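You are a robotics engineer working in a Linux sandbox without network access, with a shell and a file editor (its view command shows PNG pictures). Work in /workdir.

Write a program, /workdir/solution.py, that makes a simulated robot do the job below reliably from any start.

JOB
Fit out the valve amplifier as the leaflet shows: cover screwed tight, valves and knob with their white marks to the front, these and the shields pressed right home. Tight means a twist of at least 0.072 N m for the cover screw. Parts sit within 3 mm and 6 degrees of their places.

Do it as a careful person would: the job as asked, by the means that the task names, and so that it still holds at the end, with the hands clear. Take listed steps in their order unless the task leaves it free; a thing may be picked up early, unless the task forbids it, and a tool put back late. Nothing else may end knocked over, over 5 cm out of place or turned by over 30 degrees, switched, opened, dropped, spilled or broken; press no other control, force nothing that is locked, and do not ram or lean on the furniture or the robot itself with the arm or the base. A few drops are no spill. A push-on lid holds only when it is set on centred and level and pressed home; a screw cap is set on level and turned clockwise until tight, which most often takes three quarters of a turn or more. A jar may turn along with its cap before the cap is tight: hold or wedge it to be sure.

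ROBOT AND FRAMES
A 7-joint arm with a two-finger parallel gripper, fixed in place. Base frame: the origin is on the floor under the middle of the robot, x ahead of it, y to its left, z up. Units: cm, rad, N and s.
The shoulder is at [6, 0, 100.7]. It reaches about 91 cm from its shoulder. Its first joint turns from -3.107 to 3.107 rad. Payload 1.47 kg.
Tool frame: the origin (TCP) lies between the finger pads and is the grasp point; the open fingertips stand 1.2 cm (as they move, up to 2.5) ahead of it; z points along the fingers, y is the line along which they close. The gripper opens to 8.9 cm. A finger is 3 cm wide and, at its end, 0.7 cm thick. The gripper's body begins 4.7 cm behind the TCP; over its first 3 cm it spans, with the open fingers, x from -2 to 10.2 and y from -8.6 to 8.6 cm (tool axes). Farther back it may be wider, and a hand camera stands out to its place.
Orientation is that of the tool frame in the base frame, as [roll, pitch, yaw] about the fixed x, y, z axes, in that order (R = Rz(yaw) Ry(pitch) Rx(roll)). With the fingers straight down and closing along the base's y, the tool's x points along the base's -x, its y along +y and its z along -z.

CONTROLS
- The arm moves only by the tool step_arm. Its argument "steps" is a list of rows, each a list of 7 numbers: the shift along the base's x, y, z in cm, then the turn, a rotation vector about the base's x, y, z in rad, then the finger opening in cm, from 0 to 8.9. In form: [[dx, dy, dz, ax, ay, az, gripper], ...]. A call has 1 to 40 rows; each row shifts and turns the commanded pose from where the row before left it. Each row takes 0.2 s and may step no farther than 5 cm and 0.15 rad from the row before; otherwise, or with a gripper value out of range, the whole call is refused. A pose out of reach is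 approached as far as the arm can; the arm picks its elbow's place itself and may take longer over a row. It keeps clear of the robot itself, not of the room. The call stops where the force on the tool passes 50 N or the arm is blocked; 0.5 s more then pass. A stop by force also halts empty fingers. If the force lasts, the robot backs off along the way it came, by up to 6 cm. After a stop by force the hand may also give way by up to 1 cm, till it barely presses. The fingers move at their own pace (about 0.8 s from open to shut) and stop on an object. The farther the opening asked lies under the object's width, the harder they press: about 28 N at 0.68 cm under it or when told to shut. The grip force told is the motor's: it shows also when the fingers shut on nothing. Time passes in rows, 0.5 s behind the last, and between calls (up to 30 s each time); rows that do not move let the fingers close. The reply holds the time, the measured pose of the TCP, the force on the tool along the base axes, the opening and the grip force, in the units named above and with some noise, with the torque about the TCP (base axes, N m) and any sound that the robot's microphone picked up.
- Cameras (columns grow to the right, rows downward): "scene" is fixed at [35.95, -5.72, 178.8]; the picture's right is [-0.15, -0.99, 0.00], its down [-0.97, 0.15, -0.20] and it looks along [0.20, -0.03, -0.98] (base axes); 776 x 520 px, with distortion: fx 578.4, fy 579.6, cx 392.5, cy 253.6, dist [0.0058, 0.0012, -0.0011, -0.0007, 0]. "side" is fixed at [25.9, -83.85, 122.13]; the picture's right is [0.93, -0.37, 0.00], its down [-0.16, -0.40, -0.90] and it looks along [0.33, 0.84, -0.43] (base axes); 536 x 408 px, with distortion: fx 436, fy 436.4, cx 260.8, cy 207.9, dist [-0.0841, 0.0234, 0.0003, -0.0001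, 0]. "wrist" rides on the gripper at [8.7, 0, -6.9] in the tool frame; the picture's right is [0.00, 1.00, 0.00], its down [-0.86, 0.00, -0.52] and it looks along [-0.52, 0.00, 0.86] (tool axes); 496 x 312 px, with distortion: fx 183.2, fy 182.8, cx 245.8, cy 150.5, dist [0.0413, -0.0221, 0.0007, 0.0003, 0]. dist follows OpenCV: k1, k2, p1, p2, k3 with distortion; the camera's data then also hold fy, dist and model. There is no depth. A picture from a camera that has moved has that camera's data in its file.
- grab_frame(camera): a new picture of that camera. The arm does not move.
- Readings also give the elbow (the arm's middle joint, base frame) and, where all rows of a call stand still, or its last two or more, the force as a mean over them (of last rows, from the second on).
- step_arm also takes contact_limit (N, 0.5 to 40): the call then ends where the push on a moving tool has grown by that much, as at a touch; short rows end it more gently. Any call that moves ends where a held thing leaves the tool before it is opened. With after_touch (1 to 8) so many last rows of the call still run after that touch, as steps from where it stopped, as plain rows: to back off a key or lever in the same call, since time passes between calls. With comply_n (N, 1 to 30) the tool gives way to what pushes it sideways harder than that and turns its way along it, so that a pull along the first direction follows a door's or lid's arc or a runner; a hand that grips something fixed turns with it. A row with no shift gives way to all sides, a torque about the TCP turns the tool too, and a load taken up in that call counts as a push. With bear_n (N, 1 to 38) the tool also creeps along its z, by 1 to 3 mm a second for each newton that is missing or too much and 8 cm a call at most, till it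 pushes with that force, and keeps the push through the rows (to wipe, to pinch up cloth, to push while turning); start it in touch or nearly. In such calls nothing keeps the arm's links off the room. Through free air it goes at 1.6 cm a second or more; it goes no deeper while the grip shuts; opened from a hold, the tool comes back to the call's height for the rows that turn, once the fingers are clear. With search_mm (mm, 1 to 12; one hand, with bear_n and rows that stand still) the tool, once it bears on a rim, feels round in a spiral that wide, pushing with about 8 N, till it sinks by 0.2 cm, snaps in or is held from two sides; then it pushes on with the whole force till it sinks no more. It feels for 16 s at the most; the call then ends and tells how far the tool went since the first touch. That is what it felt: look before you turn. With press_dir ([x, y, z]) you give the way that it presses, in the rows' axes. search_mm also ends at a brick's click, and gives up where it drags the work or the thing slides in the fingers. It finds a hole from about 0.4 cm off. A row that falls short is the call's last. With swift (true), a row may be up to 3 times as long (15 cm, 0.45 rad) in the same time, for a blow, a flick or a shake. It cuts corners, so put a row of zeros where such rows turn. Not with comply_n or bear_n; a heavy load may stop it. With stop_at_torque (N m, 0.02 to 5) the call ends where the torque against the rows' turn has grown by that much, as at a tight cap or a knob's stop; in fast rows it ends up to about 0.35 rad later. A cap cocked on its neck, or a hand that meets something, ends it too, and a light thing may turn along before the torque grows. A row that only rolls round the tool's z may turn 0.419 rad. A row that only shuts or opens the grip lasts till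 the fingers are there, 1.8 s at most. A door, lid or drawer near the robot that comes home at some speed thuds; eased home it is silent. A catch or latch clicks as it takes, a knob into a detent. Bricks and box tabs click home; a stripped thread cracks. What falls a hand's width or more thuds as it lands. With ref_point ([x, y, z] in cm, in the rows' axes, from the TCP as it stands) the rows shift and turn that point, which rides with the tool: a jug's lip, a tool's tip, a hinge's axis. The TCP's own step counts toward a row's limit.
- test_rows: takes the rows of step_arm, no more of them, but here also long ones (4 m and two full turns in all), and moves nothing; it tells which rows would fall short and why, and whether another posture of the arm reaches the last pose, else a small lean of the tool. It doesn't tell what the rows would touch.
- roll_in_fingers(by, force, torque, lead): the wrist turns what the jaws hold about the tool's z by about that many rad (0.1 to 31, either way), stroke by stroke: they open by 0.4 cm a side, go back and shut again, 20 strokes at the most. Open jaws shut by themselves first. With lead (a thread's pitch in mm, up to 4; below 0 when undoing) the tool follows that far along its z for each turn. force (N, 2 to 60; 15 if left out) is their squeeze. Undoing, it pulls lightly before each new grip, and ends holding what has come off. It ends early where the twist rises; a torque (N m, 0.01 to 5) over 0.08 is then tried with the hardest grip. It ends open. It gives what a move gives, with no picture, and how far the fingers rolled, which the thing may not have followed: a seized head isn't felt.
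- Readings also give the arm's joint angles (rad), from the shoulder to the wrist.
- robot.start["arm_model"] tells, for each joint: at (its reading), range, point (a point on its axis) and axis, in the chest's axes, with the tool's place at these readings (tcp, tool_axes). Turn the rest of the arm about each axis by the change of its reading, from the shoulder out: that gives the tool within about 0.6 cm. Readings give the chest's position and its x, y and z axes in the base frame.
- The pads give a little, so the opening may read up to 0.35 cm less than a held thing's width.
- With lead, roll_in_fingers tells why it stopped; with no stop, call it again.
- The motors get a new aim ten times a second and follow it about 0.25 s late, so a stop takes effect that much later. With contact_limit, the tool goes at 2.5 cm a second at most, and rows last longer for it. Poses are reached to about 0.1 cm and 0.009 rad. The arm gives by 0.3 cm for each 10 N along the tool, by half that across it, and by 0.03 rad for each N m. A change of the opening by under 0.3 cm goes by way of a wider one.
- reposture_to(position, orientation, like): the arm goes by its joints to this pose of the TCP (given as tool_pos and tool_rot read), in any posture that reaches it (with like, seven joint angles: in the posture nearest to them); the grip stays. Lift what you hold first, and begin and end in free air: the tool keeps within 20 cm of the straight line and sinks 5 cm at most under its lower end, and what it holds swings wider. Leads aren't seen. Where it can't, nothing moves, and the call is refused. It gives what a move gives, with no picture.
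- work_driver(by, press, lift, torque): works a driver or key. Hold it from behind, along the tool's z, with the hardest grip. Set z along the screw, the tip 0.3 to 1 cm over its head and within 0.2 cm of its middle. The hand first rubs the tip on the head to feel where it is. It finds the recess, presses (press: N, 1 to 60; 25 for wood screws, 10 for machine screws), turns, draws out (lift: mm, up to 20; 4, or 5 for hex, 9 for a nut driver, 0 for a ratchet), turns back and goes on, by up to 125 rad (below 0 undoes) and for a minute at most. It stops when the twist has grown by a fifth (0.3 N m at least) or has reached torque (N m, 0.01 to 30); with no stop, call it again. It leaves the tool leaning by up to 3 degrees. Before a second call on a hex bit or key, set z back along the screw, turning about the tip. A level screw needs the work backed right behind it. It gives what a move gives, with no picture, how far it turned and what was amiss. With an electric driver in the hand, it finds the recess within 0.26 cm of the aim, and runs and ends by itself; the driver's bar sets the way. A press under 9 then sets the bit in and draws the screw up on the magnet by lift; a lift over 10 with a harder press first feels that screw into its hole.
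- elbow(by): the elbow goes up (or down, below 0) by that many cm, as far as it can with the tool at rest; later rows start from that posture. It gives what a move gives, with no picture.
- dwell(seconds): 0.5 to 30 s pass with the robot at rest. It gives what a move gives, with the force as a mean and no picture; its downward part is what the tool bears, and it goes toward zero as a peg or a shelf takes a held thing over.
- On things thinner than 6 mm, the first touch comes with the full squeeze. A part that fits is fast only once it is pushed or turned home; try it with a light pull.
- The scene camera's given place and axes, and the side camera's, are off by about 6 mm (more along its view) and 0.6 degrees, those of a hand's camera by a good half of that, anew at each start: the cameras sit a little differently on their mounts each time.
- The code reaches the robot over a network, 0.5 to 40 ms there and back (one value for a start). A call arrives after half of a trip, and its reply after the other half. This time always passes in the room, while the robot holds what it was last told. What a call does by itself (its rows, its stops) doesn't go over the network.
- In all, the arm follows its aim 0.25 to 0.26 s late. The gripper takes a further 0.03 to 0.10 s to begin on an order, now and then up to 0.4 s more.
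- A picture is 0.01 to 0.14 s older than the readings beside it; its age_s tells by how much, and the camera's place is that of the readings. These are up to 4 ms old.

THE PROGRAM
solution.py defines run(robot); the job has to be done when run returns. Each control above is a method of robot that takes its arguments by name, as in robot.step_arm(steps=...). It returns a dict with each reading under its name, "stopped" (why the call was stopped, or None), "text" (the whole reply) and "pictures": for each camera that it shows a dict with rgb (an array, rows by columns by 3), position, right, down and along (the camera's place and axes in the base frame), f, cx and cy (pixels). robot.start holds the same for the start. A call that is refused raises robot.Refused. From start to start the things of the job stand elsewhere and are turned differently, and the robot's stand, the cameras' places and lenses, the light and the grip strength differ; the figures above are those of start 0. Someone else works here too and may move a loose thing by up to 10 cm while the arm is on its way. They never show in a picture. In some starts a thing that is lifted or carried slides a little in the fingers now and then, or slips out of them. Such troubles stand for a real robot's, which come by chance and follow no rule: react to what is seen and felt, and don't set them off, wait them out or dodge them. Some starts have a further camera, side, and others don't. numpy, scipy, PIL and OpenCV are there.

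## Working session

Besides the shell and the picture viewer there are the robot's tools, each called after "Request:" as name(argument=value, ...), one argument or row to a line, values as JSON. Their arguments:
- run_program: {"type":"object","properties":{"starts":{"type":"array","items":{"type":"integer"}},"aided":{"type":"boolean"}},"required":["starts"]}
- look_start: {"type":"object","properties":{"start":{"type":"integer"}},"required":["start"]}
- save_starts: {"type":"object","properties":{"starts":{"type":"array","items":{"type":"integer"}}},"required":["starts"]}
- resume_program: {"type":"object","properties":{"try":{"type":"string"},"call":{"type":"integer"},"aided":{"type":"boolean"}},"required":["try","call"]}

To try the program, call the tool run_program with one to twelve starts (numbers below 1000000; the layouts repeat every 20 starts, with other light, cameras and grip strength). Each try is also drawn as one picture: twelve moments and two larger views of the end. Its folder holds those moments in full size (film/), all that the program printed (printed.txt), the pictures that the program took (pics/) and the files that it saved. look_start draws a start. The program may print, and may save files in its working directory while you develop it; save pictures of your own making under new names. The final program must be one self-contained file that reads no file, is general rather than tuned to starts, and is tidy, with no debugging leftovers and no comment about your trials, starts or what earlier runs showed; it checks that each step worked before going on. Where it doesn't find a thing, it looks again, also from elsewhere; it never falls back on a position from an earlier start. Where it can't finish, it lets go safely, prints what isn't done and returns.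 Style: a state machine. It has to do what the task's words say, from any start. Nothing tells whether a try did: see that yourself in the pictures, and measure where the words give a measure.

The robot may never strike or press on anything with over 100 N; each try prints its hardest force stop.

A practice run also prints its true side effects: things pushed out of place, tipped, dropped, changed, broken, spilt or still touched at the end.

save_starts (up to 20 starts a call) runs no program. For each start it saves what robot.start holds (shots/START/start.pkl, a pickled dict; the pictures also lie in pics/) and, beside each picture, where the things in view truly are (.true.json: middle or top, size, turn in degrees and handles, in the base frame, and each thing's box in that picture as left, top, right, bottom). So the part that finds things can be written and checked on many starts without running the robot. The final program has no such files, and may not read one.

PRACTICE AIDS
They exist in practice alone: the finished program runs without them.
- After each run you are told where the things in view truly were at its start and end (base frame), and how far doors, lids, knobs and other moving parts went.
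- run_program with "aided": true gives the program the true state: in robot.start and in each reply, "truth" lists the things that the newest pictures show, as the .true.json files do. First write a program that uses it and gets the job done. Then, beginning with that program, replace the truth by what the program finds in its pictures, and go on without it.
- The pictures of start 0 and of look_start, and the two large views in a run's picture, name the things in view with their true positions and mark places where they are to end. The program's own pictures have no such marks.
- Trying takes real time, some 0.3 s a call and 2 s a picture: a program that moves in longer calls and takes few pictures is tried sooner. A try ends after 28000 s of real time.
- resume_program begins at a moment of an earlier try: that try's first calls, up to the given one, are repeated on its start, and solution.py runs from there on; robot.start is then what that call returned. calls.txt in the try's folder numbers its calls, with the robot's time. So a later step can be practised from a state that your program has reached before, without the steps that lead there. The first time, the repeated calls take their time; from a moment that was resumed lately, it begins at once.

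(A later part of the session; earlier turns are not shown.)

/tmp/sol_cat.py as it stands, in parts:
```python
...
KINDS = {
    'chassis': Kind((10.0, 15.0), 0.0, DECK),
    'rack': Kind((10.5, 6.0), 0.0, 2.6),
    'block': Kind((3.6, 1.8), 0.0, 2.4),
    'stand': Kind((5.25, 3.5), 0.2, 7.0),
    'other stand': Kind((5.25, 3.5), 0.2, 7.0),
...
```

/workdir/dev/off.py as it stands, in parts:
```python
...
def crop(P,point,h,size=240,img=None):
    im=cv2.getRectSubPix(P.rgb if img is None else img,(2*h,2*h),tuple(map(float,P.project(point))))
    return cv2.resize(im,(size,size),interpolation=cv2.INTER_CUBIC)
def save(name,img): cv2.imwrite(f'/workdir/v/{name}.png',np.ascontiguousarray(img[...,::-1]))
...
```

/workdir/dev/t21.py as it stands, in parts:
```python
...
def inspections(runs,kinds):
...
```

```bash
cd /workdir; sed -n 1,330p src/f_job.py
```

```text
# ---------------------------------------------------------------------------------------------------- the job

# Spots that the hand's camera searches: how far beyond the chassis and how far to its left.
SWEEP_SPOTS = ((10, 28), (10, -28), (-6, 30), (-6, -30), (22, -8), (22, 12), (10, 48), (10, -48))
KNOB_TOLERANCE = math.radians(3.5)


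class Odds:
    """How likely a hole is at each level offset from its site. Tries that miss it narrow that down."""
    SPOTS = np.stack(np.meshgrid(*[np.arange(-55, 56) * 0.02] * 2), -1)

    def __init__(self, yaw, spread, catch, middle=(0.0, 0.0)):
        """The spread is along the pads and across them; a try that is within catch of the hole finds it."""
        self.catch = catch
        self.odds = (4.0 + (((self.SPOTS - middle) @ rot_z(yaw)[:2, :2] / spread) ** 2).sum(2)) ** -3

    def best(self):
        return self.SPOTS.reshape(-1, 2)[np.argmax(cv2.GaussianBlur(self.odds, (0, 0), 0.5 * self.catch / 0.02))]

    def missed(self, spot, by=0.0, by_less_than=math.inf):
        away = np.linalg.norm(self.SPOTS - spot, axis=2)
        self.odds[(away < max(by, self.catch)) | (away > by_less_than)] *= 0.15


class State(Enum):
    SURVEY = auto()
    CALIBRATE = auto()
    SWEEP = auto()
    NEXT = auto()
    LOCATE = auto()
    APPROACH = auto()
    GRASP = auto()
    CARRY = auto()
    SET_DOWN = auto()
    FEEL_IN = auto()
    DRIVE = auto()
    PRESS_IN = auto()
    RELEASE = auto()
    PRESS_TOP = auto()
    CHECK = auto()
    TURN_KNOB = auto()
    PUT_BACK = auto()
    SEEK = auto()
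    INSPECT = auto()
    TUMBLE = auto()
    RECOVER = auto()
    GIVE_UP = auto()
    FINISH = auto()
    DONE = auto()


class Job:
    """The state machine. Each state is a method that does its step, checks it and names the next state."""
    TRIES = 10

    def __init__(self, robot):
        self.robot, self.world, self.arm = robot, World(), Arm(robot)
        self.kin = Kinematics(robot.start)
        self.planner, self.eyes = Planner(self.kin, self.world), Eyes(robot, self.arm, self.world)
        self.steps, self.undone = list(STEPS), []
        self.surveys, self.troubles, self.calibrated = 0, 0, False
        self.scene = None       # the newest picture of the fixed camera
        self.picture = None     # the newest picture of the part over its place
        self.part = None        # the part in work, as it last stood
        self.astray = False     # whether it stands badly at its place and is to be taken again
        self.lost = None        # where it was last known to be, while it is lost
        self.spots = []         # where it is to be looked for, and how far round each spot
        self.hold = None        # how it is to sit, or sits, in the fingers
        self.holding = False
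        self.bias = None        # a hold as the camera showed it, and as it was
        self.yaw = 0.0          # the part's yaw at its place

    @property
    def action(self):
        return self.steps[0][0]

    @property
    def place(self):
        return self.steps[0][1]

    @property
    def site(self):
        return self.part.foot if self.action == 'put back' else self.world.site(self.place)

    def run(self, state=State.SURVEY):
        while state is not State.DONE:
            self.planner.whim = 0.7 * self.troubles
            try:
                state = getattr(self, state.name.lower())()
            except (Trouble, self.robot.Refused) as trouble:
                print(f'{state.name.lower()}: {trouble}')
                self.troubles += 1
                last_resort = {State.GIVE_UP: State.FINISH, State.FINISH: State.DONE}
                state = last_resort.get(state, State.RECOVER if self.troubles < self.TRIES else State.GIVE_UP)
        if self.undone:
            print('Not done: ' + ', '.join(f'{action} the {place.name}' for action, place in self.undone))
        else:
            print('The amplifier is fitted out.')

    # ------------------------------------------------------------------------------------------------ moves

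    def go(self, pose):
        """Go to a pose by a path that keeps clear."""
        spheres = hand_spheres(max(self.arm.gap, self.arm.opening))
        if self.holding:
            spheres = np.r_[spheres, self.hold.spheres()]
        path = self.planner.route(self.arm.pose, self.arm.joints[6], pose, spheres, self.hold.kind if self.holding else None)
        if path is None:
            raise Trouble('there is no clear way')
        arrived = self.arm.follow(path)
        if self.holding:        # a slip is felt some rows late
            self.check_grip(path[max(np.argmin(np.linalg.norm(path[:, :3] - self.arm.position, axis=1)) - 4, 0), :3])
        if not arrived:
            raise Trouble(f"the arm was stopped on its way: {self.arm.reply['stopped'] or 'out of reach'}")

    def go_to_see(self, spot, height, side=None, slant=0.4):
        """Bring the hand's camera over a spot; tells whether that could be done."""
        try:
            self.go(self.planner.view(spot, self.arm.pose, height, side, slant))
        except Trouble:
            return False
        return True

    def rise_to(self, z):
        """Go straight up till the TCP is at least that high."""
        self.arm.line(shifted(self.arm.pose, UP * max(z - self.arm.position[2], 0.3)), pace=1.5)

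    def park(self, choice=0):
        """Draw the arm back to where it hides least of the work from the fixed camera, or to the next best place."""
        data, here = self.robot.start['pictures']['scene'], self.kin.polar(self.arm.pose, self.arm.joints[6])
        eye, along = np.array(data['position']), np.array(data['along'])
        middle = eye + along * (BENCH_Z - eye[2]) / along[2] if self.world.chassis is None else self.world.chassis.foot
        azimuth = self.kin.azimuth(middle)
        sights = unit(middle + np.outer(np.arange(-40, 41, 10), rot_z(azimuth)[:, 1]) - eye)

        def in_the_way(polar):
            wrist = self.kin.from_polar(polar)[:3] + UP * 25.0
            return np.maximum(16.0 - np.linalg.norm(np.cross(wrist - eye, sights), axis=1), 0).sum() + abs(polar[0] - here[0])

        parks = sorted((np.array([azimuth + side, 30.0, BENCH_Z + 31.0, np.clip(here[3], -1.7, 1.7), 0.0])
                        for side in (-0.9, 0.0, 0.9)), key=in_the_way)
        park = parks[choice % len(parks)]
        if self.calibrated:
            self.go(self.kin.from_polar(park))
        elif not self.arm.follow(self.planner.between([here, park])):
            raise Trouble('the arm cannot draw back')
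        self.raise_elbow()

    def raise_elbow(self):
        """In free air, bring an elbow that has drifted aside back to where the planner takes it to be."""
        joints = self.kin.solve(self.arm.pose[None])[0][0]
        if 0.15 < np.abs(joints - self.arm.joints)[3:].max() < 1.5 and abs(joints[6]) < MAX_ROLL + 0.2:
            self.arm.reposture(joints)

    def check_grip(self, last_seen=None):
        if abs(self.arm.gap - KINDS[self.hold.kind].width + 0.1) > 0.35:
            if self.holding:
                self.lost = self.arm.position if last_seen is None else last_seen
            self.holding = False
            raise Trouble(f'the {self.hold.kind} is not in the fingers')

    def foot_height(self):
        """Height of the held part's foot over its site."""
        return self.arm.at(self.hold.foot)[2] - self.site[2]

    def foot_offset(self):
        """How far the held part's foot is off its site, along x and y."""
        return (self.arm.at(self.hold.foot) - self.site)[:2]

    def over(self, height, offset=(0.0, 0.0), twist=0.0):
        """The hand pose that has the held part's foot that high over its site."""
        return self.hold.pose(self.site + np.r_[offset, height], self.yaw + twist)

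    def poise(self, offset):
        """Bring the held part down its site's axis, to just over where it meets; tells whether it touched nothing."""
        arm, place = self.arm, self.place
        high = place.clear > place.meet + 0.5 and self.foot_height() > place.clear - 1.0
        if self.foot_height() < place.meet + 0.2:
            arm.line(shifted(arm.pose, UP * (place.meet + 0.4 - self.foot_height())), pace=0.3, touch=12.0)
        for gate in [place.clear + 0.5] * bool(high) + [place.meet + 0.4]:
            if not arm.line(self.over(gate, offset), pace=0.4, touch=3.0):
                return False
            arm.align(self.over(gate, offset), self.hold.foot, 0.06)
        return True

    def lower(self, offset=(0.0, 0.0)):
        """Lower the held part until it touches."""
        if self.poise(offset):
            self.arm.line(self.over(self.place.home - 0.6, offset), pace=0.12, touch=3.0)

    def push(self, offset, limits):
        """Press in small steps until the part snaps home or resists, then ease off. The limits hold outside and inside.

        Till it touches, the part is kept on its aim; from then on the hand goes where the seat leads it."""
        arm, place, touched = self.arm, self.place, False
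        for _ in range(60):
            depth = place.meet - self.foot_height()
            if arm.snapped or self.foot_height() < place.home - 0.5 or arm.load > np.interp(depth, (0.1, 0.5), limits):
                break
            touched = touched or arm.load > 1.5 or depth > 0.3
            down = DOWN * (0.12 if arm.load < 4.0 else 0.08)
            if touched:
                arm.give_way(down, self.hold.foot if self.holding else None)
            else:
                arm.nudge(down + 0.6 * np.r_[offset - self.foot_offset(), 0.0])
        arm.nudge(UP * GIVE * max(arm.load - 1.0, 0.0))

    def run_down(self, weight):
        """Load the screwdriver and let it run while it sinks; tells whether the screw has got tight."""
        arm, spot, stalls, sunk = self.arm, self.foot_offset(), 0, math.inf
        for _ in range(8):
            if arm.load - weight < 4.5:
                arm.nudge(np.r_[0.7 * (spot - self.foot_offset()), -0.08])      # under load the arm creeps sideways
        while sunk > 0.08 or stalls == 1:
            before = self.foot_height()
            stalls = stalls + 1 if arm.run_screwdriver() else 0
            self.check_grip()
            sunk = before - self.foot_height()
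            if stalls > 1 or (stalls and self.foot_height() < self.place.home + 0.15):
                return True
        return False

    def look_holding(self):
        """Measure how the part sits in the fingers; returns the picture, less what the part hides."""
        picture = self.eyes.hand()
        seen = self.eyes.held(picture, self.hold)
        if seen is not None:
            seen = seen.moved(*self.bias)
            if seen.kind != 'tool' or math.dist(seen.foot, self.hold.foot) > 0.25:      # its far tip is measured roughly
                self.hold = seen
        self.eyes.mask(picture, self.hold.spheres())
        return picture

    def follow_chassis(self, seen, doubt):
        """Take over a new measure of the chassis if it differs by more than its doubt; tells whether it did."""
        place = self.place
        moved = math.dist(seen.point(place.u, place.v, DECK), self.world.site(place)) > doubt
        if moved or abs(wrap(seen.yaw - self.world.chassis.yaw)) > 0.1 * doubt:
            self.world.chassis = seen
        return seen is self.world.chassis

    def step_done(self):
        self.steps.pop(0)
        self.troubles = 0
        return State.NEXT

    def take_again(self, part, reason):
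        """The part stands badly at its place, and counts as a loose one again."""
        self.world.fitted.remove(self.place)
        self.world.loose.append(part)
        self.part, self.astray = part, True
        raise Trouble(reason)

    # ----------------------------------------------------------------------------------------------- states

    def survey(self):
        """Find the chassis and the loose things with the fixed camera."""
        self.park(self.surveys)
        self.surveys += 1
        self.scene = self.eyes.fixed()
        if self.calibrated:
            chassis = self.eyes.refind_chassis(self.scene)
            if chassis is not None:
                self.follow_chassis(chassis, 1.0)
        else:
            chassis = find_chassis(self.scene, self.scene.on_level(self.scene.centre, self.world.bench), 55.0)
            if chassis is None:
                raise Trouble('the chassis is not in sight')
            self.world.chassis = chassis
        self.eyes.take_stock(self.scene, self.world.chassis.foot, 55.0)
        return State.SWEEP if self.calibrated else State.CALIBRATE

    def calibrate(self):
        """Measure the chassis and the hand camera's mount from three views, then correct the fixed camera."""
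        sign, pictures = math.copysign(1.0, -self.arm.joints[6]), []
        for yaw, tilt in ((1.7 * sign, -0.1), (0.0, 0.35), (-1.7 * sign, 0.2)):
            target = self.world.chassis.point(-1.5, 0.0, DECK)
            self.go(self.planner.view(target, self.arm.pose, 21.0, yaws=[yaw], tilts=[tilt]))
            pictures.append(self.eyes.hand())
        chassis = find_chassis(pictures[1], self.world.chassis.foot, 14.0)
        if chassis is None:
            raise Trouble('the chassis is not where it was seen')
        self.eyes.mount, self.world.chassis, miss = calibrate(pictures, chassis, self.eyes.mount)
        if miss > 0.4:
            raise Trouble('the views of the chassis do not agree')
        self.calibrated = True
        self.eyes.correct(self.scene)
        self.eyes.take_stock(self.scene, self.world.chassis.foot, 55.0)
        return State.SWEEP

    def sweep(self):
        """Search round the chassis with the hand's camera for what is still missing."""
        world = self.world
        needed = {HOLDER.get(place.kind, place.kind) for _, place in self.steps}
        outward = rot_z(self.kin.azimuth(world.chassis.foot))
        small = [thing.foot for thing in world.loose if thing.kind in ('cover', 'shield', 'block', 'knob')]
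        middle = np.mean(small or [world.chassis.foot], axis=0)
        spots = [world.chassis.foot + outward @ (*spot, 0.0) for spot in SWEEP_SPOTS]
        for spot in sorted(spots, key=lambda spot: math.dist(spot, middle)):
            if not any(map(world.lacks, needed)):
                break
            self.rise_to(world.bench + 29.0)
            if self.go_to_see(spot, 42.0):
                self.eyes.take_stock(self.eyes.hand(), spot, 24.0)
        return State.NEXT

    def next(self):
        if not self.steps:
            return State.FINISH
        if self.holding:
            return State.PUT_BACK if self.action == 'put back' else State.TUMBLE if self.hold.kind in FALLEN else State.CARRY
        if self.action == 'put back':
            self.undone.append(self.steps[0])
            return self.step_done()
        if self.place in self.world.fitted:
            return State.CHECK
        if self.lost is not None and self.place.kind in WAYS:
            return State.SEEK
        return State.APPROACH if self.astray else State.LOCATE

    def locate(self):
        """Look at where a part of the kind should stand, from several sides if need be, and choose the part and its hold."""
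        kind = self.place.kind
        height, slant = (22.0, 0.7) if kind in VALVES else (42.0, 0.4) if kind == 'tool' else (27.0, 0.4)
        self.arm.opening = 8.9
        self.raise_elbow()
        for aim in sorted(self.world.of_kind(kind), key=lambda thing: math.dist(thing.foot, self.arm.position)):
            front = aim.yaw if kind in VALVES else self.kin.azimuth(aim.foot) + math.pi
```

```bash
cd /workdir; sed -n 331,650p src/f_job.py
```

```text
            for side in (front if kind in (*VALVES, 'tool') else None, front + 0.8, front - 0.8, front + 1.7, front - 1.7):
                if not self.go_to_see(aim.foot, height, side, slant):
                    continue
                picture = self.eyes.hand()
                fresh = self.eyes.take_stock(picture, aim.foot, 17.0)
                offers = [thing for holder in fresh for thing in [holder, *self.world.contents(holder)] if thing.kind == kind]
                if kind == 'tool' and not offers:       # from close by it may hide its stand
                    offers = [aim]
                seen = [self.eyes.part(picture, offer, 0.9 if kind == 'tool' else 0.35) for offer in offers]
                parts = [part for part, whole in seen if whole]
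                options = [(*self.planner.choose_hold(part, self.place), part) for part in parts]
                if options:
                    _, self.hold, self.part = min(options, key=lambda option: option[0])
                    if self.hold is None:
                        raise Trouble(f'the hand has no room at the {kind}')
                    return State.APPROACH
        self.world.doubt(HOLDER.get(kind, kind))
        if self.troubles > 1:       # it may have been knocked over
            self.lost = next((thing.foot for thing in self.world.of_kind(kind)), self.site)
        raise Trouble(f'no {kind} is found')

    def approach(self):
        """Hover at the part and measure it from close by."""
        self.arm.opening = self.planner.opening_for(self.part.kind)
        self.go(self.planner.hover(self.hold.pose(self.part.foot, self.part.yaw), self.part))
        seen, _ = self.eyes.part(self.eyes.hand(), self.part, 0.6)
        if seen is None or math.dist(seen.foot, self.part.foot) > 0.5 or abs(wrap(seen.yaw - self.part.yaw)) > 0.3:
            raise Trouble(f'the {self.part.kind} no longer stands as it did')
        self.part = seen
        return State.GRASP

    def grasp(self):
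        """Go in, shut the fingers and draw the part out."""
        arm, part = self.arm, self.part
        grasp = self.hold.pose(part.foot, part.yaw)
        arm.line(self.planner.hover(grasp, part))
        if not arm.line(grasp, touch=4.0):
            raise Trouble(f'the hand touched something on its way to the {part.kind}')
        arm.align(grasp, np.array([0.0, 0.0, 1.5]), 0.08)
        arm.fingers(KINDS[part.kind].width - 1.0)
        self.check_grip()
        self.hold = replace(self.hold, foot=arm.axes.T @ (part.foot - arm.position) * [1, 0, 1])
        seen = self.eyes.held(self.eyes.hand(), self.hold)
        if seen is not None and abs((seen.top() - self.hold.top()) @ tool_axes(0.0, self.hold.lean)[0]) > 0.8:
            raise Trouble(f'the {part.kind} has been moved')
        # Little of the knob or the screwdriver shows in the fingers, so only changes from this view will count.
        self.bias = (seen if seen and part.kind in ('knob', 'tool') else self.hold, self.hold)
        self.holding, self.astray, self.lost, arm.snapped = True, False, None, False
        self.world.take(part)
        free = arm.line(shifted(grasp, UP * self.world.pull_out(part)), pace=0.6, touch=20.0)
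        self.check_grip()
        if not free:
            raise Trouble(f'the {part.kind} does not come free')
        return State.NEXT

    def carry(self):
        """Bring the part over its place, and look at how it sits in the fingers and where the chassis is."""
        self.yaw, _ = self.planner.choose_yaw(self.hold, self.place)
        for _ in range(3):
            self.go(self.over(self.place.clear + 2.0))
            former = self.hold
            self.picture = self.look_holding()
            chassis = self.eyes.fit_chassis(self.picture, self.world.chassis)
            moved = chassis.score > CHASSIS_FIT and self.follow_chassis(chassis, 0.45)
            if not moved and math.dist(former.foot, self.hold.foot) < 0.4 and abs(former.spin - self.hold.spin) < 0.07:
                break
        return {'cover': State.SET_DOWN, 'screw': State.FEEL_IN, 'tool': State.DRIVE}.get(self.place.kind, State.PRESS_IN)

    def set_down(self):
        """Lower the cover to the deck, and centre it on its posts from just above."""
        self.lower()
        rest = self.foot_height()
        if abs(rest) > 0.4:
            raise Trouble('the cover does not come down on the deck')
        self.arm.align(self.over(rest + 0.1), self.hold.foot, 0.025)
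        self.check_grip()
        return State.RELEASE

    def feel_in(self):
        """Peck with the screw until it is in the cover's hole, then slide it over the post until it drops in."""
        arm, place = self.arm, self.place
        cover = fit_thing(self.picture, self.world.at_home(PLACES[0]), 0.6, 0.1)
        hole = self.world.hole_offset(cover, place) * (cover.score > 0.5)       # the fingers may hide the cover
        spread = (0.16, 0.11)       # the screw leans most easily along the pads
        in_cover = Odds(arm.pose[3], spread, 0.13, hole * max(1 - 0.06 / max(np.linalg.norm(hole), 1e-6), 0))
        in_post = Odds(arm.pose[3], spread, 0.08)
        arm.line(self.over(place.clear + 0.5, in_cover.best()), touch=3.0)
        for _ in range(20):
            if self.foot_height() > POST + 0.1:
                arm.align(self.over(place.meet + 0.25, in_cover.best()), self.hold.foot, 0.05)
                arm.line(self.over(place.home - 0.2, in_cover.best()), pace=0.1, touch=2.5)
            else:
                arm.bear(2.5, rows=7, slide=in_post.best() - self.foot_offset())
            if self.foot_height() < POST - 0.15:
                break
            (in_cover if self.foot_height() > POST + 0.1 else in_post).missed(self.foot_offset())
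        if self.foot_height() > place.home + 0.15:
            arm.bear(3.0, rows=10)
        self.check_grip()
        if not -0.25 < self.foot_height() - place.home < 0.4 or np.linalg.norm(self.foot_offset()) > 0.4:
            raise Trouble(f'the {place.name} does not drop into its post')
        return State.RELEASE

    def drive(self):
        """Feel for the screw's recess with the bit, and run the screw down until the twist has reached its mark."""
        arm, place = self.arm, self.place
        arm.nudge(np.zeros(3))
        odds, weight = Odds(arm.pose[3], (0.25, 0.14), 0.17), arm.load
        for _ in range(10):
            self.lower(odds.best())
            spot, on_head = self.foot_offset(), self.foot_height() > place.home + 0.15
            tight = self.run_down(weight)
            arm.line(shifted(arm.pose, UP * (place.clear + 0.6 - self.foot_height())), pace=0.3)
            if tight:
                return self.step_done()
            odds.missed(spot, *((0.0, 0.65) if on_head else (0.4,)))
            self.look_holding()
        raise Trouble(f'the {place.name} does not get tight')

    def press_in(self):
        """Set the part on its socket or shaft and press until it snaps home, or at least stands well in."""
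        odds, yaw, keyed = Odds(self.arm.pose[3], (0.12, 0.08), 0.15), self.yaw, self.place.kind in VALVES
        for twist in (0.0, 0.09, -0.09, 0.0, 0.0, 0.0, 0.16, -0.16):
            self.yaw = yaw + twist * keyed
            spot = odds.best() if self.yaw == yaw else np.zeros(2)
            self.poise(spot)
            self.push(spot, (9.0, 16.0) if keyed else (7.0, 11.0))
            self.check_grip()
            if self.yaw == yaw:
                odds.missed(self.foot_offset())
            if not self.arm.snapped:
                self.look_holding()
            if self.arm.snapped or self.foot_height() < self.place.meet - 0.6:
                return State.RELEASE
        raise Trouble(f'the {self.place.name} does not go in')

    def let_go(self, part):
        self.arm.fingers(self.planner.opening_for(part.kind))
        self.holding = False
        self.rise_to(part.foot[2] + KINDS[part.kind].height + 5.0)

    def release(self):
        self.world.fitted.append(self.place)
        self.let_go(self.world.at_home(self.place))
        return State.CHECK if self.arm.snapped or self.place.kind in ('cover', 'screw') else State.PRESS_TOP

    def press_top(self):
        """Press on a part that is in but not home with the shut fingertips."""
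        grip, self.hold = self.hold, self.planner.choose_press(self.hold, self.place, self.yaw)
        self.arm.fingers(0.0)
        self.arm.line(self.over(self.place.meet + 0.8))
        self.lower()
        self.push(np.zeros(2), (14.0, 28.0))
        part = Thing(grip.kind, self.site + UP * self.foot_height(), self.yaw)
        self.rise_to(self.arm.position[2] + 4.0)
        self.hold = grip
        if not self.arm.snapped:
            self.take_again(part, f'the {self.place.name} does not snap home')
        return State.CHECK

    def check(self):
        """Look at the part in its place. A valve or shield that has snapped in is home, and can only face the right way."""
        place, home = self.place, self.world.at_home(self.place)
        if place.kind in VALVES or place.kind == 'shield':
            return self.step_done()
        seen, whole = self.eyes.part(self.eyes.hand(), home, 0.5)
        if not whole:
            self.go(self.planner.view(home.foot, self.arm.pose, 20.0, side=self.troubles * 2.0))
            seen, whole = self.eyes.part(self.eyes.hand(), home, 0.5)
        if not whole:
            raise Trouble(f'the {place.name} does not show at its place')
        if place.kind == 'cover' and max(np.linalg.norm(self.world.hole_offset(seen, head)) for head in HEADS) > 0.22:
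            self.take_again(replace(seen, yaw=self.yaw + wrap(seen.yaw - home.yaw)), 'the cover is off its posts')
        if place.kind == 'knob' and abs(wrap(seen.yaw - home.yaw)) > KNOB_TOLERANCE:
            self.part = replace(home, yaw=seen.yaw)
            return State.TURN_KNOB
        return self.step_done()

    def turn_knob(self):
        """Take the knob again and turn its mark to the front."""
        arm, knob = self.arm, self.part
        error = wrap(knob.yaw - self.yaw)
        arm.opening = self.planner.opening_for('knob')
        self.go(self.over(self.place.clear + 2.0))
        if arm.line(self.over(self.place.home + 0.15), touch=4.0):
            arm.align(self.over(self.place.home + 0.15), self.hold.foot, 0.06)
            arm.fingers(KINDS['knob'].width - 1.0)
            arm.line(self.over(self.place.home + 0.15, twist=-error))
        self.let_go(knob)
        self.troubles += 1
        return State.CHECK if self.troubles < self.TRIES else State.GIVE_UP

    def put_back(self):
        """Stand the held part where it came from; if that is a holder, look first whether it has been moved."""
        arm, world, place = self.arm, self.world, self.place
        self.yaw = self.part.yaw
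        if self.part.hole is not None and self.troubles % 4 < 3:
            kind, number = self.part.hole
            former, = world.of_kind(kind)
            short = self.hold.hidden_ahead(15.0) + 3.0 * (self.troubles % 4)
            self.go(self.over(15.0, -short * rot_z(self.yaw - self.hold.spin)[:2, 0]))
            found = self.eyes.take_stock(self.look_holding(), former.foot, 14.0, [kind])
            if not found:
                raise Trouble(f'the {kind} is not in sight')
            foot = found[0].point(*HOLES[kind][number][1:])
            if math.dist(foot, self.part.foot) > 0.5:
                self.part = replace(self.part, foot=foot, yaw=self.part.yaw + wrap(found[0].yaw - former.yaw))
                self.yaw = self.part.yaw
        self.go(self.over(place.clear + 1.5))
        odds = Odds(arm.pose[3], (0.4, 0.25), 0.45)
        for _ in range(5):
            self.lower(odds.best())
            odds.missed(self.foot_offset())
            if self.part.hole is not None and self.foot_height() > 0.6:
                arm.feel_round()
            self.check_grip()
            if abs(self.foot_height()) < 0.6:
                self.let_go(self.part)
                world.restore(self.part)
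                return self.step_done()
        raise Trouble(f'the {place.name} does not go back')

    def seek(self):
        """List where a lost part may be: where the fixed camera shows something new, or else round where it was lost."""
        world, kind = self.world, self.place.kind
        world.loose = [thing for thing in world.loose if thing.kind not in WAYS[kind] or (thing.score and not thing.is_like(self.part))]
        self.arm.opening = 8.9
        self.park(self.troubles // 3)
        reach = min(1.5 * KINDS[kind].width, 7.0)
        self.spots = [(spot, reach) for spot in self.eyes.novelties(kind, self.lost, 3)]
        self.spots += [(world.ground(self.lost[None])[0], 14.0)] * (kind != 'screw')
        return State.INSPECT

    def inspect(self):
        """Look at the next of those spots from four sides. If the part is there, choose a hold for the way that it lies."""
        world, kind = self.world, self.place.kind
        spot, reach = self.spots.pop(0)
        height = 17.0 + max(KINDS[way].height for way in WAYS[kind])
        sides = self.kin.azimuth(spot) + np.array([2.3, 0.8, -0.8, -2.3]) * math.copysign(1.0, -self.arm.joints[6])
        pictures = [self.eyes.hand() for side in sides + 0.3 * (self.troubles % 3 - 1) if self.go_to_see(spot, height, side, 0.7)]
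        guesses = [thing for thing in world.seats(kind) if math.dist(thing.foot[:2], spot[:2]) < reach + 2.0]
        part = Hunt(pictures, world).find(kind, spot, reach, guesses) if len(pictures) > 1 else Thing(kind, spot)
        self.found = part
        if part.score < Hunt.PROOF[kind]:
            if self.spots:
                return State.INSPECT
            self.lost = None
            raise Trouble(f'the lost {kind} is not found')
        if math.dist(part.foot[:2], spot[:2]) > 5.0:
            self.spots.insert(0, (part.foot, 3.5))
            return State.INSPECT
        marks = [mark for picture in pictures if (mark := self.eyes.mark(picture, part.kind, part.foot, np.eye(3))) is not None]
        part.yaw = min(marks, key=lambda mark: np.abs(wrap(np.array(marks) - mark)).sum(), default=part.yaw)
        self.hold, self.part = self.planner.choose_pinch(part) if part.kind in FALLEN else (self.planner.choose_hold(part, self.place)[1], part)
        self.lost = part.foot
        world.loose.append(self.part)
        if self.hold is None:
            raise Trouble(f'the hand has no room at the {part.kind}')
        self.arm.opening = self.planner.opening_for(part.kind)
        self.go(self.planner.hover(self.hold.pose(self.part.foot, self.part.yaw), self.part))
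        return State.GRASP

    def tumble(self):
        """Set a fallen part down on free ground, a quarter turn nearer to upright."""
        spot, rest = self.planner.choose_rest(self.hold, self.arm.pose)
        self.go(shifted(rest, UP * 2.5))
        self.arm.line(shifted(rest, DOWN * 1.5), pace=0.2, touch=3.0)
        self.check_grip()
        if self.arm.position[2] > rest[2] + 1.5:
            raise Trouble(f'something is in the way of the {self.hold.kind}')
        self.let_go(self.part)
        self.rise_to(self.world.bench + 17.0)
        self.lost, self.spots, self.troubles = spot, [(spot, 3.5)], self.troubles + 1
        return State.INSPECT if self.troubles < self.TRIES else State.GIVE_UP

    def recover(self):
        """Get clear, look at the chassis or the whole bench anew, and take up the step again."""
        arm = self.arm
        if self.holding:
            self.check_grip()
            free = not arm.snapped and arm.line(shifted(arm.pose, UP * max(self.place.clear + 2.0 - self.foot_height(), 0.3)),
                                                pace=0.3, touch=20.0)
            if not free and self.action == 'fit' and np.linalg.norm(self.foot_offset()) < 0.6:
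                return State.RELEASE
            self.rise_to(arm.position[2] + self.world.bench + 18.0 - arm.at(self.hold.foot)[2])
            chassis = self.eyes.refind_chassis(self.look_holding())
            if chassis is not None:
                self.follow_chassis(chassis, 0.45)
            return State.NEXT
        arm.fingers(max(arm.opening, arm.gap + 1.4))
        if self.part is not None and math.dist(arm.position[:2], self.part.foot[:2]) < 4.0:
            arm.line(max(arm.pose, self.planner.hover(arm.pose, self.part), key=lambda pose: pose[2]))
        self.rise_to(self.world.bench + 20.0)
        return State.NEXT if self.calibrated and (self.troubles % 2 or self.lost is not None) else State.SURVEY

    def give_up(self):
        """Leave the rest undone. What is held goes back where it stood or, failing that, is set down where it is."""
        self.undone += [step for step in self.steps if step not in self.undone]
        if self.holding and self.action != 'put back':
            self.steps, self.troubles = [('put back', way_back(self.place.name, self.hold.kind))], 0
            return State.RECOVER
        if self.holding:
            self.arm.line(shifted(self.arm.pose, UP * (self.world.bench - 0.5 - self.arm.at(self.hold.foot)[2])), touch=3.0)
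            self.arm.fingers(self.planner.opening_for(self.hold.kind))
            self.holding = False
        return State.FINISH

    def finish(self):
        """Leave the hand open and clear of the work."""
        self.rise_to(self.world.bench + 26.0)
        self.park()
        return State.DONE


def run(robot):
    Job(robot).run()
```

```bash
cd /workdir; cat dev/t21.py; cat dev/off.py; cat dev/tail.py; cat dev/x13.py; cat dev/x14.py; cat dev/mk.sh dev/mx.sh
```

```text
# t21.py RUN.. : inspections of the logs, hunted again
exec(open('dev/off.py').read())
import time
def centre(t): return t.foot+UP*KINDS[t.kind].height/2
def draw(P,t,im,c,h,size,col):
    own=np.array(Outline(t.kind,(P.place-t.foot)@rot_z(t.yaw)).strokes)[:,1]
    for p in P.project(t.foot+own@rot_z(t.yaw).T): cv2.circle(im,tuple(np.round((p-P.project(c)+h)*size/2/h).astype(int)),1,col,-1)
def inspections(runs,kinds):
    for run in runs:
        groups={}
        for e in log(run)['log']:
            if e['state']=='inspect': groups.setdefault(e['spot'][0],[]).append(e)
        for n,es in groups.items():
            kind=next(p.kind for p in PLACES if p.name==es[0]['step'][1])
            if kind not in kinds or len(es)<2: continue
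            R=[restore(e) for e in es]; _,spot,reach=es[0]['spot']
            T=[x for e in es for x in e['truth'] if NAMES.get(x['name'])==kind]
            x=min(T,key=lambda x:math.dist(x['centre'],spot),default=None)
            yield run,n,kind,R[0][0],[r[3] for r in R],spot,reach,x
if __name__=='__main__':
    rows=[]; runs=[os.path.basename(r) for a in sys.argv[2:] for r in sorted(glob.glob(f'runs/{a}*'))]
    for run,n,kind,w,Ps,spot,reach,x in inspections(runs,sys.argv[1].split(',')):
        H=Hunt(Ps,w); f=H.find(kind,spot,reach,[t for t in w.seats(kind) if math.dist(t.foot[:2],spot[:2])<reach+2])
        alts={}
        for k in WAYS[kind]:
            feet=w.ground(f.foot+square(1.0,9)); g=H.best(k,feet,np.arange(0,math.pi,H.yaw_step(k,0.3)))
            alts[k]=[round(H.polish(replace(g,yaw=g.yaw+fl),0.3).score,1) for fl in (0,math.pi)]
        print(run,n,f.kind,round(f.score,1),x and ((centre(f)-x['centre']).round(1),x['tilt']),list(alts.values()))
        h={'cover':55,'shield':45,'knob':22,'screw':14}[kind]; ims=[]
        for P in Ps:
            im=crop(P,centre(f),h,190); im=np.clip(im*(100/max(np.median(im),40)),0,255).astype(np.uint8); draw(P,f,im,centre(f),h,190,(255,0,0)); ims.append(im)
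        cv2.putText(ims[0],f'{run[-3:]}.{n} {f.kind}',(2,12),0,0.4,(255,255,0)); rows.append(np.hstack(ims+[0*ims[0]]*(4-len(ims))))
    rows=rows[:12]+[0*rows[0]]*(len(rows[:12])%2)
    save('insp',np.vstack([np.hstack(rows[i:i+2]) for i in range(0,len(rows),2)]))
# offline helpers: all sources in this namespace, logs as pictures
import pickle, sys, glob, os
os.environ['OMP_NUM_THREADS']='1'
_src=''.join(open(p).read() for p in sorted(glob.glob('/workdir/src/[a-z]_*.py'))); open('/tmp/sol_cat.py','w').write(_src)
exec(compile(_src,'/tmp/sol_cat.py','exec'))
np.set_printoptions(precision=2, suppress=True, linewidth=200)
NAMES = {'amplifier chassis': 'chassis', 'transformer cover': 'cover', 'cover screw': 'screw', 'volume knob': 'knob', 'rectifier valve': 'rectifier', 'driver valve': 'driver', 'power valve': 'power', 'valve shield': 'shield', 'valve rack': 'rack', 'cover screw block': 'block', 'blue screwdriver block': 'stand', 'electric cross screwdriver': 'tool'}
def log(run): return pickle.load(open(f'/workdir/runs/{run}/log.pkl','rb'))
class FakeArm(Arm):
    def __init__(s,e): s.note(e['reply']); s.opening=s.gap
class FakeRobot:
    def __init__(s,e): s.e=e
    def grab_frame(s,camera): return {'pictures':{camera:s.e['pic']}}
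def restore(e,first=None):
    w=World(); w.chassis=e['chassis'] and Thing(**e['chassis']); w.loose=[Thing(**t) for t in e['loose'] if t['kind'] in KINDS]; w.visited=e.get('visited',[]); w.emptied=set(e['emptied']); w.fitted=[p for p in PLACES if p.name in e['fitted']]
    arm=FakeArm(e); eyes=Eyes(FakeRobot(e),arm,w); eyes.mount=e['mount']; 
    if e['cam']=='scene' and isinstance(e['corr'],tuple): eyes.first=Picture(first or e['pic'],e['pic']['position']); eyes.first.place,eyes.first.axes=e['corr']
    return w,arm,eyes,(eyes.hand() if e['cam']=='wrist' else eyes.fixed())
def trues(e,kind):
    out=[]
    for x in e['truth']:
        if NAMES.get(x['name'])==kind:
            h={'chassis':11.0,'tool':30.6}.get(kind,KINDS[kind].height)
            out.append(Thing(kind,np.array([*x['centre'][:2],x['centre'][2]-h/2]),wrap(math.radians(x['yaw']+{'chassis':90,'knob':-90}.get(kind,0))),x['tilt']))
    return out
def true_near(e,kind,at): return min(trues(e,kind),key=lambda t:math.dist(t.foot,at),default=None)
def crop(P,point,h,size=240,img=None):
    im=cv2.getRectSubPix(P.rgb if img is None else img,(2*h,2*h),tuple(map(float,P.project(point))))
    return cv2.resize(im,(size,size),interpolation=cv2.INTER_CUBIC)
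def save(name,img): cv2.imwrite(f'/workdir/v/{name}.png',np.ascontiguousarray(img[...,::-1]))
def world_of(e):
    w=World(); w.chassis=Thing(**e['chassis']); w.loose=[Thing(**t) for t in e['loose']]; w.visited=list(e['visited']); w.emptied=set(e['emptied']); w.fitted=[p for p in PLACES if p.name in e['fitted']]
    return w


# ---- development wrapper
import pickle, time, traceback
np.set_printoptions(precision=2, suppress=True, linewidth=220)
NAMES = {'amplifier chassis': 'chassis', 'transformer cover': 'cover', 'cover screw': 'screw', 'volume knob': 'knob', 'rectifier valve': 'rectifier', 'driver valve': 'driver', 'power valve': 'power', 'valve shield': 'shield', 'valve rack': 'rack', 'cover screw block': 'block', 'blue screwdriver block': 'stand', 'electric cross screwdriver': 'tool'}
PLAIN = ('t', 'tool_pos', 'tool_rot', 'force', 'mean force', 'moment', 'finger_gap', 'gripper_force', 'joint angles', 'elbow', 'chest position', 'chest axes', "joints allow a turn about the tool's z of")
class Spy:
    def __init__(s, robot):
        s.r, s.start, s.Refused, s.log, s.job, s.state, s.truth, s.n = robot, robot.start, robot.Refused, [], None, '', [], 0
    def __getattr__(s, name):
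        def call(**kw):
            d = getattr(s.r, name)(**kw); s.n += 1; j = s.job
            if name == 'grab_frame':
                s.truth = d.get('truth', [])
                s.log.append(dict(n=s.n, state=s.state, step=(j.action, j.place.name) if j.steps else None, nsteps=len(j.steps), cam=kw['camera'], pic=d['pictures'][kw['camera']], truth=s.truth,
                                  reply={k: v for k, v in j.arm.reply.items() if k not in ('pictures', 'truth', 'arm_model')}, mount=j.eyes.mount.copy(), holding=j.holding, yaw=j.yaw, opening=j.arm.opening, snapped=j.arm.snapped,
                                  hold=j.hold and vars(j.hold).copy(), part=j.part and vars(j.part).copy(), chassis=j.world.chassis and vars(j.world.chassis).copy(), bias=j.bias and [vars(b).copy() for b in j.bias], visited=list(j.world.visited),
                                  loose=[vars(t).copy() for t in j.world.loose], emptied=set(j.world.emptied), fitted=[p.name for p in j.world.fitted], corr=j.eyes.first and (j.eyes.first.place, j.eyes.first.axes), lost=j.lost, troubles=j.troubles, spot=vars(s).get('spot')))
            else:
                extra = [l for l in d['text'].split('\n') if l.split(':')[0] not in PLAIN and 'so far' not in l]
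                feel = not (j.hold and j.hold.kind in FALLEN) and s.state in ('feel_in', 'press_in', 'press_top', 'drive', 'put_back', 'set_down', 'turn_knob') and j.steps and ('contact_limit' in kw or 'bear_n' in kw or 'mean force' in d and len(kw['steps']) == 3)
                if feel:
                    print(f"      #{s.n} foot", np.array(d['tool_pos']) + Rotation.from_euler('xyz', d['tool_rot']).apply(j.hold.foot) - j.site, 'bear' if 'bear_n' in kw else 'line' if 'contact_limit' in kw else 'nudge', d.get('mean force', d['force']), f"Mz={d['moment'][2]} gap={d['finger_gap']}", [e[:40] for e in extra] or '')
                elif extra or VERBOSE:
                    print(f"      #{s.n} {name} { {k: v for k, v in kw.items() if k not in ('steps', 'press_dir', 'like', 'position', 'orientation')} } t={d['t']} p={d['tool_pos']} F={d.get('mean force', d['force'])} gap={d['finger_gap']} gf={d['gripper_force']}", [e[:90] for e in extra])
            return d
        return call
    def true(s, kind, near):
        best = None
        for x in s.truth:
            if NAMES.get(x['name']) == kind:
                h = {'chassis': 11.0, 'tool': 30.6}.get(kind, KINDS[kind].height)
                t = Thing(kind, np.array([*x['centre'][:2], x['centre'][2] - h / 2]), wrap(math.radians(x['yaw'] + {'chassis': 90, 'knob': -90}.get(kind, 0))), x['tilt'])
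                if best is None or math.dist(t.foot, near) < math.dist(best.foot, near): best = t
        return best
    def cmp(s, tag, t):
        g = s.true(t.kind, t.foot)
        e = wrap(t.yaw - g.yaw) if g else 0
        if t.kind in ('cover', 'block', 'stand'): e = wrap(2 * e) / 2
        if t.kind == 'tool': e = wrap(4 * e) / 4
        if t.kind in ('screw', 'shield'): e = 0
        print(f'   {tag} {t.kind} {t.foot} s={t.score:.2f}', f'err {t.foot - g.foot} yaw {math.degrees(e):.1f} tilt {g.score}' if g else 'no truth')
class DevJob(Job):
    pass
def traced(name):
    def state(self):
        spy = self.robot; spy.state = name; t0 = time.process_time()
        if name != 'next': print(f"#{spy.n} t={self.arm.reply['t']} {name} {self.place.name if self.steps else ''}")
        place = self.place if self.steps else None
        if name == 'inspect': spy.spot = (spy.n, *self.spots[0]); self.found = None
        try: out = getattr(Job, name)(self)
        finally:
            if name == 'inspect' and self.found is not None:
                f = self.found; c = f.foot + UP * KINDS[f.kind].height / 2
                x = min((x for x in spy.truth if NAMES.get(x['name']) == place.kind), key=lambda x: math.dist(x['centre'], c), default=None)
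                print(f'  INSPECT spot {spy.spot[1]} {spy.spot[2]} -> {f.kind} {f.foot} yaw {math.degrees(f.yaw):.0f} s={f.score:.1f}', x and f"err {c - x['centre']} tilt {x['tilt']} yaw {x['yaw']}", f'cpu {time.process_time() - t0:.1f}')
        if name == 'seek': print('  SEEK lost', self.lost, 'spots', [p for p, _ in self.spots], 'true', [x['centre'] for x in spy.truth if NAMES.get(x['name']) == place.kind])
        if name == 'inspect' and out is State.GRASP: print(f'   hold {self.hold.foot} lean {math.degrees(self.hold.lean):.1f} spin {math.degrees(self.hold.spin):.1f}')
        if name == 'calibrate': print('   mount', np.round(self.eyes.mount, 3).tolist()); spy.cmp('', self.world.chassis)
        if name in ('survey', 'calibrate', 'sweep'): print('   ', [(t.kind, np.round(t.foot[:2], 1).tolist(), round(t.score, 2)) for t in self.world.loose])
        if name in ('locate', 'approach'): spy.cmp('', self.part)
        if name in ('locate', 'grasp', 'carry'): print(f'   hold {self.hold.foot} lean {math.degrees(self.hold.lean):.1f} spin {math.degrees(self.hold.spin):.1f}')
        if name == 'carry':
            A = self.arm.axes @ self.hold.axes(); h = {'tool': 30.6}.get(self.hold.kind, KINDS[self.hold.kind].height) / 2
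            spy.cmp('in hand', Thing(self.hold.kind, self.arm.at(self.hold.foot) + h * (A[:, 2] - UP), math.atan2(A[1, 0], A[0, 0])))
            spy.cmp('fit', self.eyes.fit_chassis(self.picture, self.world.chassis))
        if name == 'check':
            if PEEK and spy.log[-1]['state'] != 'check': self.eyes.hand()
            if spy.log[-1]['state'] == 'check': spy.cmp('RESULT', self.world.at_home(place))
            if place.kind == 'screw': spy.cmp('RESULT', self.world.at_home(PLACES[0]))
        return out
    return state
for _s in State:
    if _s is not State.DONE: setattr(DevJob, _s.name.lower(), traced(_s.name.lower()))
VERBOSE = False; ONLY = None; RESUME = None; FIRST = 'NEXT'; PEEK = True; experiment = None
def make_job(robot):
    spy = Spy(robot)
    if not RESUME:
        spy.job = job = DevJob(spy); return spy, job
    import base64, zlib
    st, e = pickle.loads(zlib.decompress(base64.b64decode(RESUME)))
    spy.start = st; spy.job = job = DevJob(spy); spy.n = e['n']
    job.arm.note(robot.start if 'tool_pos' in robot.start else robot.dwell(seconds=0.5)); job.arm.opening = e['opening']; job.arm.snapped = e['snapped']
    w = job.world; w.chassis = Thing(**e['chassis']); w.loose = [Thing(**t) for t in e['loose']]; w.emptied = e['emptied']; w.visited = e['visited']
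    w.fitted = [p for p in PLACES if p.name in e['fitted']]; job.eyes.mount = e['mount']; job.eyes.first = e['corr'] and Picture(e['first'], e['first']['position']); job.eyes.first.place, job.eyes.first.axes = e['corr']; job.lost = e['lost']; job.troubles = e['troubles']; job.calibrated = True
    job.holding = e['holding']; job.hold = e['hold'] and Hold(**e['hold']); job.part = e['part'] and Thing(**e['part']); job.yaw = e.get('yaw', 0.0)
    job.bias = e['bias'] and [Hold(**b) for b in e['bias']]
    job.steps = job.steps[[(a, p.name) for a, p in job.steps].index(e['step']):]
    return spy, job
def run(robot):
    import sys
    out = sys.stdout; sys.stdout = open('trace.txt', 'w')
    spy, job = make_job(robot)
    job.steps = [s for s in job.steps if ONLY is None or s[1].kind in ONLY]
    try:
        if experiment: experiment(spy, job)
        else: job.run(State[FIRST]) if RESUME else job.run()
    except Exception: traceback.print_exc(file=sys.stdout)
    sys.stdout.close(); sys.stdout = out
    lines = open('trace.txt').read().splitlines()
    for l in [l for l in lines if l and l[0] not in ' #'][-(40 if experiment else 6):]: print(l[:200 if experiment else 120])
    pickle.dump(dict(log=spy.log, start={k: v for k, v in spy.start.items()}), open('log.pkl', 'wb'))
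# drop each part once on purpose (often tilted) and let the job recover
def experiment(spy, job):
    arm = job.arm; rng = np.random.default_rng(int(abs(spy.start['pictures']['scene']['position'][0] * 1000)))
    done, carry, give_up = set(), job.carry, job.give_up
    def dropping():
        kind = job.place.kind
        if job.place not in done and kind in DROP:
            done.add(job.place); spy.state = 'drop'
            job.yaw, _ = job.planner.choose_yaw(job.hold, job.place)
            sp = np.r_[hand_spheres(arm.gap), job.hold.spheres()]
            path = job.planner.route(arm.pose, arm.joints[6], job.over(job.place.clear + 2.0), sp, kind)
            k = min(int(rng.integers(2, 10 if kind == 'cover' else 20)), len(path) - 2)
            rows = arm.rows_through(path); shut = arm.opening
            if rng.random() < TILTED.get(kind, 0):
                arm.step(rows[:k]); job.rise_to(arm.position[2] + 2.5)
                axis = arm.axes[:, 0] * rng.choice([-1, 1]) if rng.random() < 0.6 else arm.axes[:, 1] * np.sign(arm.axes[:, 1] @ np.cross(arm.axes[:, 2], arm.axes[:, 0]))
                arm.step([np.r_[0, 0, 0.3, axis * 0.1]] * int(rng.integers(5, 9)))
                arm.fingers(8.9); at = arm.position
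                job.rise_to(job.world.bench + 22); p = arm.pose; p[4] = 0; arm.line(p, pace=2)
            else:
                steps = [[*map(float, r), float(shut if i < k else KINDS[kind].width + 0.8)] for i, r in enumerate(rows[:k + 5])]
                arm.note(spy.step_arm(steps=steps)); at = path[k + 1, :3]
                arm.opening = KINDS[kind].width + 0.8; job.rise_to(job.world.bench + 20)
            arm.fingers(shut); job.check_grip(at)
        return carry()
    def skip():
        print('SKIPPED', job.place.name)
        if job.holding: return give_up()
        job.lost = None; job.astray = False; job.rise_to(job.world.bench + 22); return job.step_done()
    job.carry, job.give_up = dropping, skip
    job.run()
# lay each part down on free ground on purpose and let the job recover
def experiment(spy, job):
    arm = job.arm; rng = np.random.default_rng(int(abs(spy.start['pictures']['scene']['position'][0] * 1000)))
    done, carry, give_up = set(), job.carry, job.give_up
    def dropping():
        kind = job.place.kind
        if job.place not in done and kind in DROP:
            done.add(job.place); spy.state = 'drop'; shut = arm.opening
            sp = np.r_[hand_spheres(arm.gap), job.hold.spheres()]; w = job.world
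            spots = [w.ground(np.array(w.visited[:1]))[0]] + [w.chassis.point(-3, v, DECK) for v in (-3.5, 3.5)] * (kind != 'cover' and rng.random() < 0.4)
            spot = spots[-1 - int(rng.integers(2)) * (len(spots) > 1)]
            side = kind == 'cover' and rng.random() < 0.6
            tilt = 0.0 if side else job.hold.lean + math.radians({'cover': 72, 'knob': 66, 'shield': 55, 'screw': 50}[kind])
            poses = []
            for yaw in np.arange(-2.4, 2.5, 0.2):
                A = tool_axes(job.kin.azimuth(spot) + yaw, tilt); low = (sp[:, :3] @ A[2] - sp[:, 3]).min()
                mid = A @ (job.hold.foot + job.hold.top()) / 2
                poses.append([np.r_[spot - mid * [1, 1, 0] + UP * (0.8 - low + 2.0 * side), job.kin.azimuth(spot) + yaw, tilt]])
            c = job.planner.cost(np.array(poses), sp, w.prisms()) + 3 * rng.random(len(poses))
            job.go(poses[np.argmin(c)][0]); back = arm.pose
            if side:
                lever = arm.axes @ (job.hold.foot + job.hold.top()) / 2; best = None
                for sgn in (1, -1):
                    R = Rotation.from_rotvec(arm.axes[:, 0] * sgn * 1.0); cs = arm.position + lever + R.apply(sp[:, :3] @ arm.axes.T - lever)
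                    pr = w.prisms(); a, b = prism_gaps(cs, pr), cs[:, 2, None] - pr[:, 6]
                    g = (np.maximum(a, b).min(1) - sp[:, 3]).min(); best = max(best or (g, sgn), (g, sgn))
                arm.step([np.r_[0, 0, 0, arm.axes[:, 0] * best[1] * 0.1]] * 9, ref_point=lever.tolist(), contact_limit=5.0)
            arm.fingers(KINDS[kind].width + 2.5); job.holding = False
            job.rise_to(w.bench + 22); p = back; p[:3] = arm.position; p[4] = 0.3; arm.line(p, pace=2)
            arm.fingers(shut); job.holding = True; job.check_grip(spot)
        return carry()
    def skip():
        print('SKIPPED', job.place.name)
        if job.holding: return give_up()
        job.lost = None; job.astray = False; job.rise_to(job.world.bench + 22); return job.step_done()
    job.carry, job.give_up = dropping, skip
    job.TRIES = 6
    job.run()
#!/bin/bash
# mk.sh final | mk.sh "TIGHTEN=False; ..."
cd /workdir
if [ "$1" = final ]; then cat src/[a-z]_*.py > solution.py
else (cat src/[a-z]_*.py dev/tail.py; echo "$1") > solution.py; fi
python3 -m py_compile solution.py && wc -l solution.py
#!/bin/bash
# mx.sh "opts" experiment.py
cd /workdir; (cat src/[a-z]_*.py dev/tail.py; echo "$1"; cat dev/xlib.py $2) > solution.py; python3 -m py_compile solution.py && wc -l solution.py
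```

```bash
cd /workdir; cat > dev/t22.py <<'EOF'
# t22.py KINDS RUN.. : plain crops of the inspections
exec(open('dev/t21.py').read().split("if __name__")[0])
rows=[]; runs=[os.path.basename(r) for a in sys.argv[2:] for r in sorted(glob.glob(f'runs/{a}*'))]
for run,n,kind,w,Ps,spot,reach,x in inspections(runs,sys.argv[1].split(',')):
    if x is None or x['tilt']<30: continue
    h={'cover':55,'shield':45,'knob':22,'screw':14}[kind]; ims=[]
    print(run,n,x['centre'],x['tilt'],x['yaw'],x.get('size'))
    for P in Ps:
        im=crop(P,np.array(x['centre']),h,300); im=np.clip(im*(100/max(np.median(im),40)),0,255).astype(np.uint8); ims.append(im)
    cv2.putText(ims[0],f'{run[-3:]}.{n}',(2,12),0,0.4,(255,255,0)); rows.append(np.hstack(ims+[0*ims[0]]*(4-len(ims))))
save('crops',np.vstack(rows[:4]))
EOF
python3 dev/t22.py cover 044
```

```text
044_start171 29 [58.1, -23.3, 78.0] 90 -41.0 [10.0, 5.6, 5.2]
044_start171 81 [58.3, -23.2, 75.6] 180 50.0 [10.0, 5.6, 5.2]
044_start175 28 [47.9, -29.1, 78.0] 90 -178.0 [10.0, 5.6, 5.2]
```

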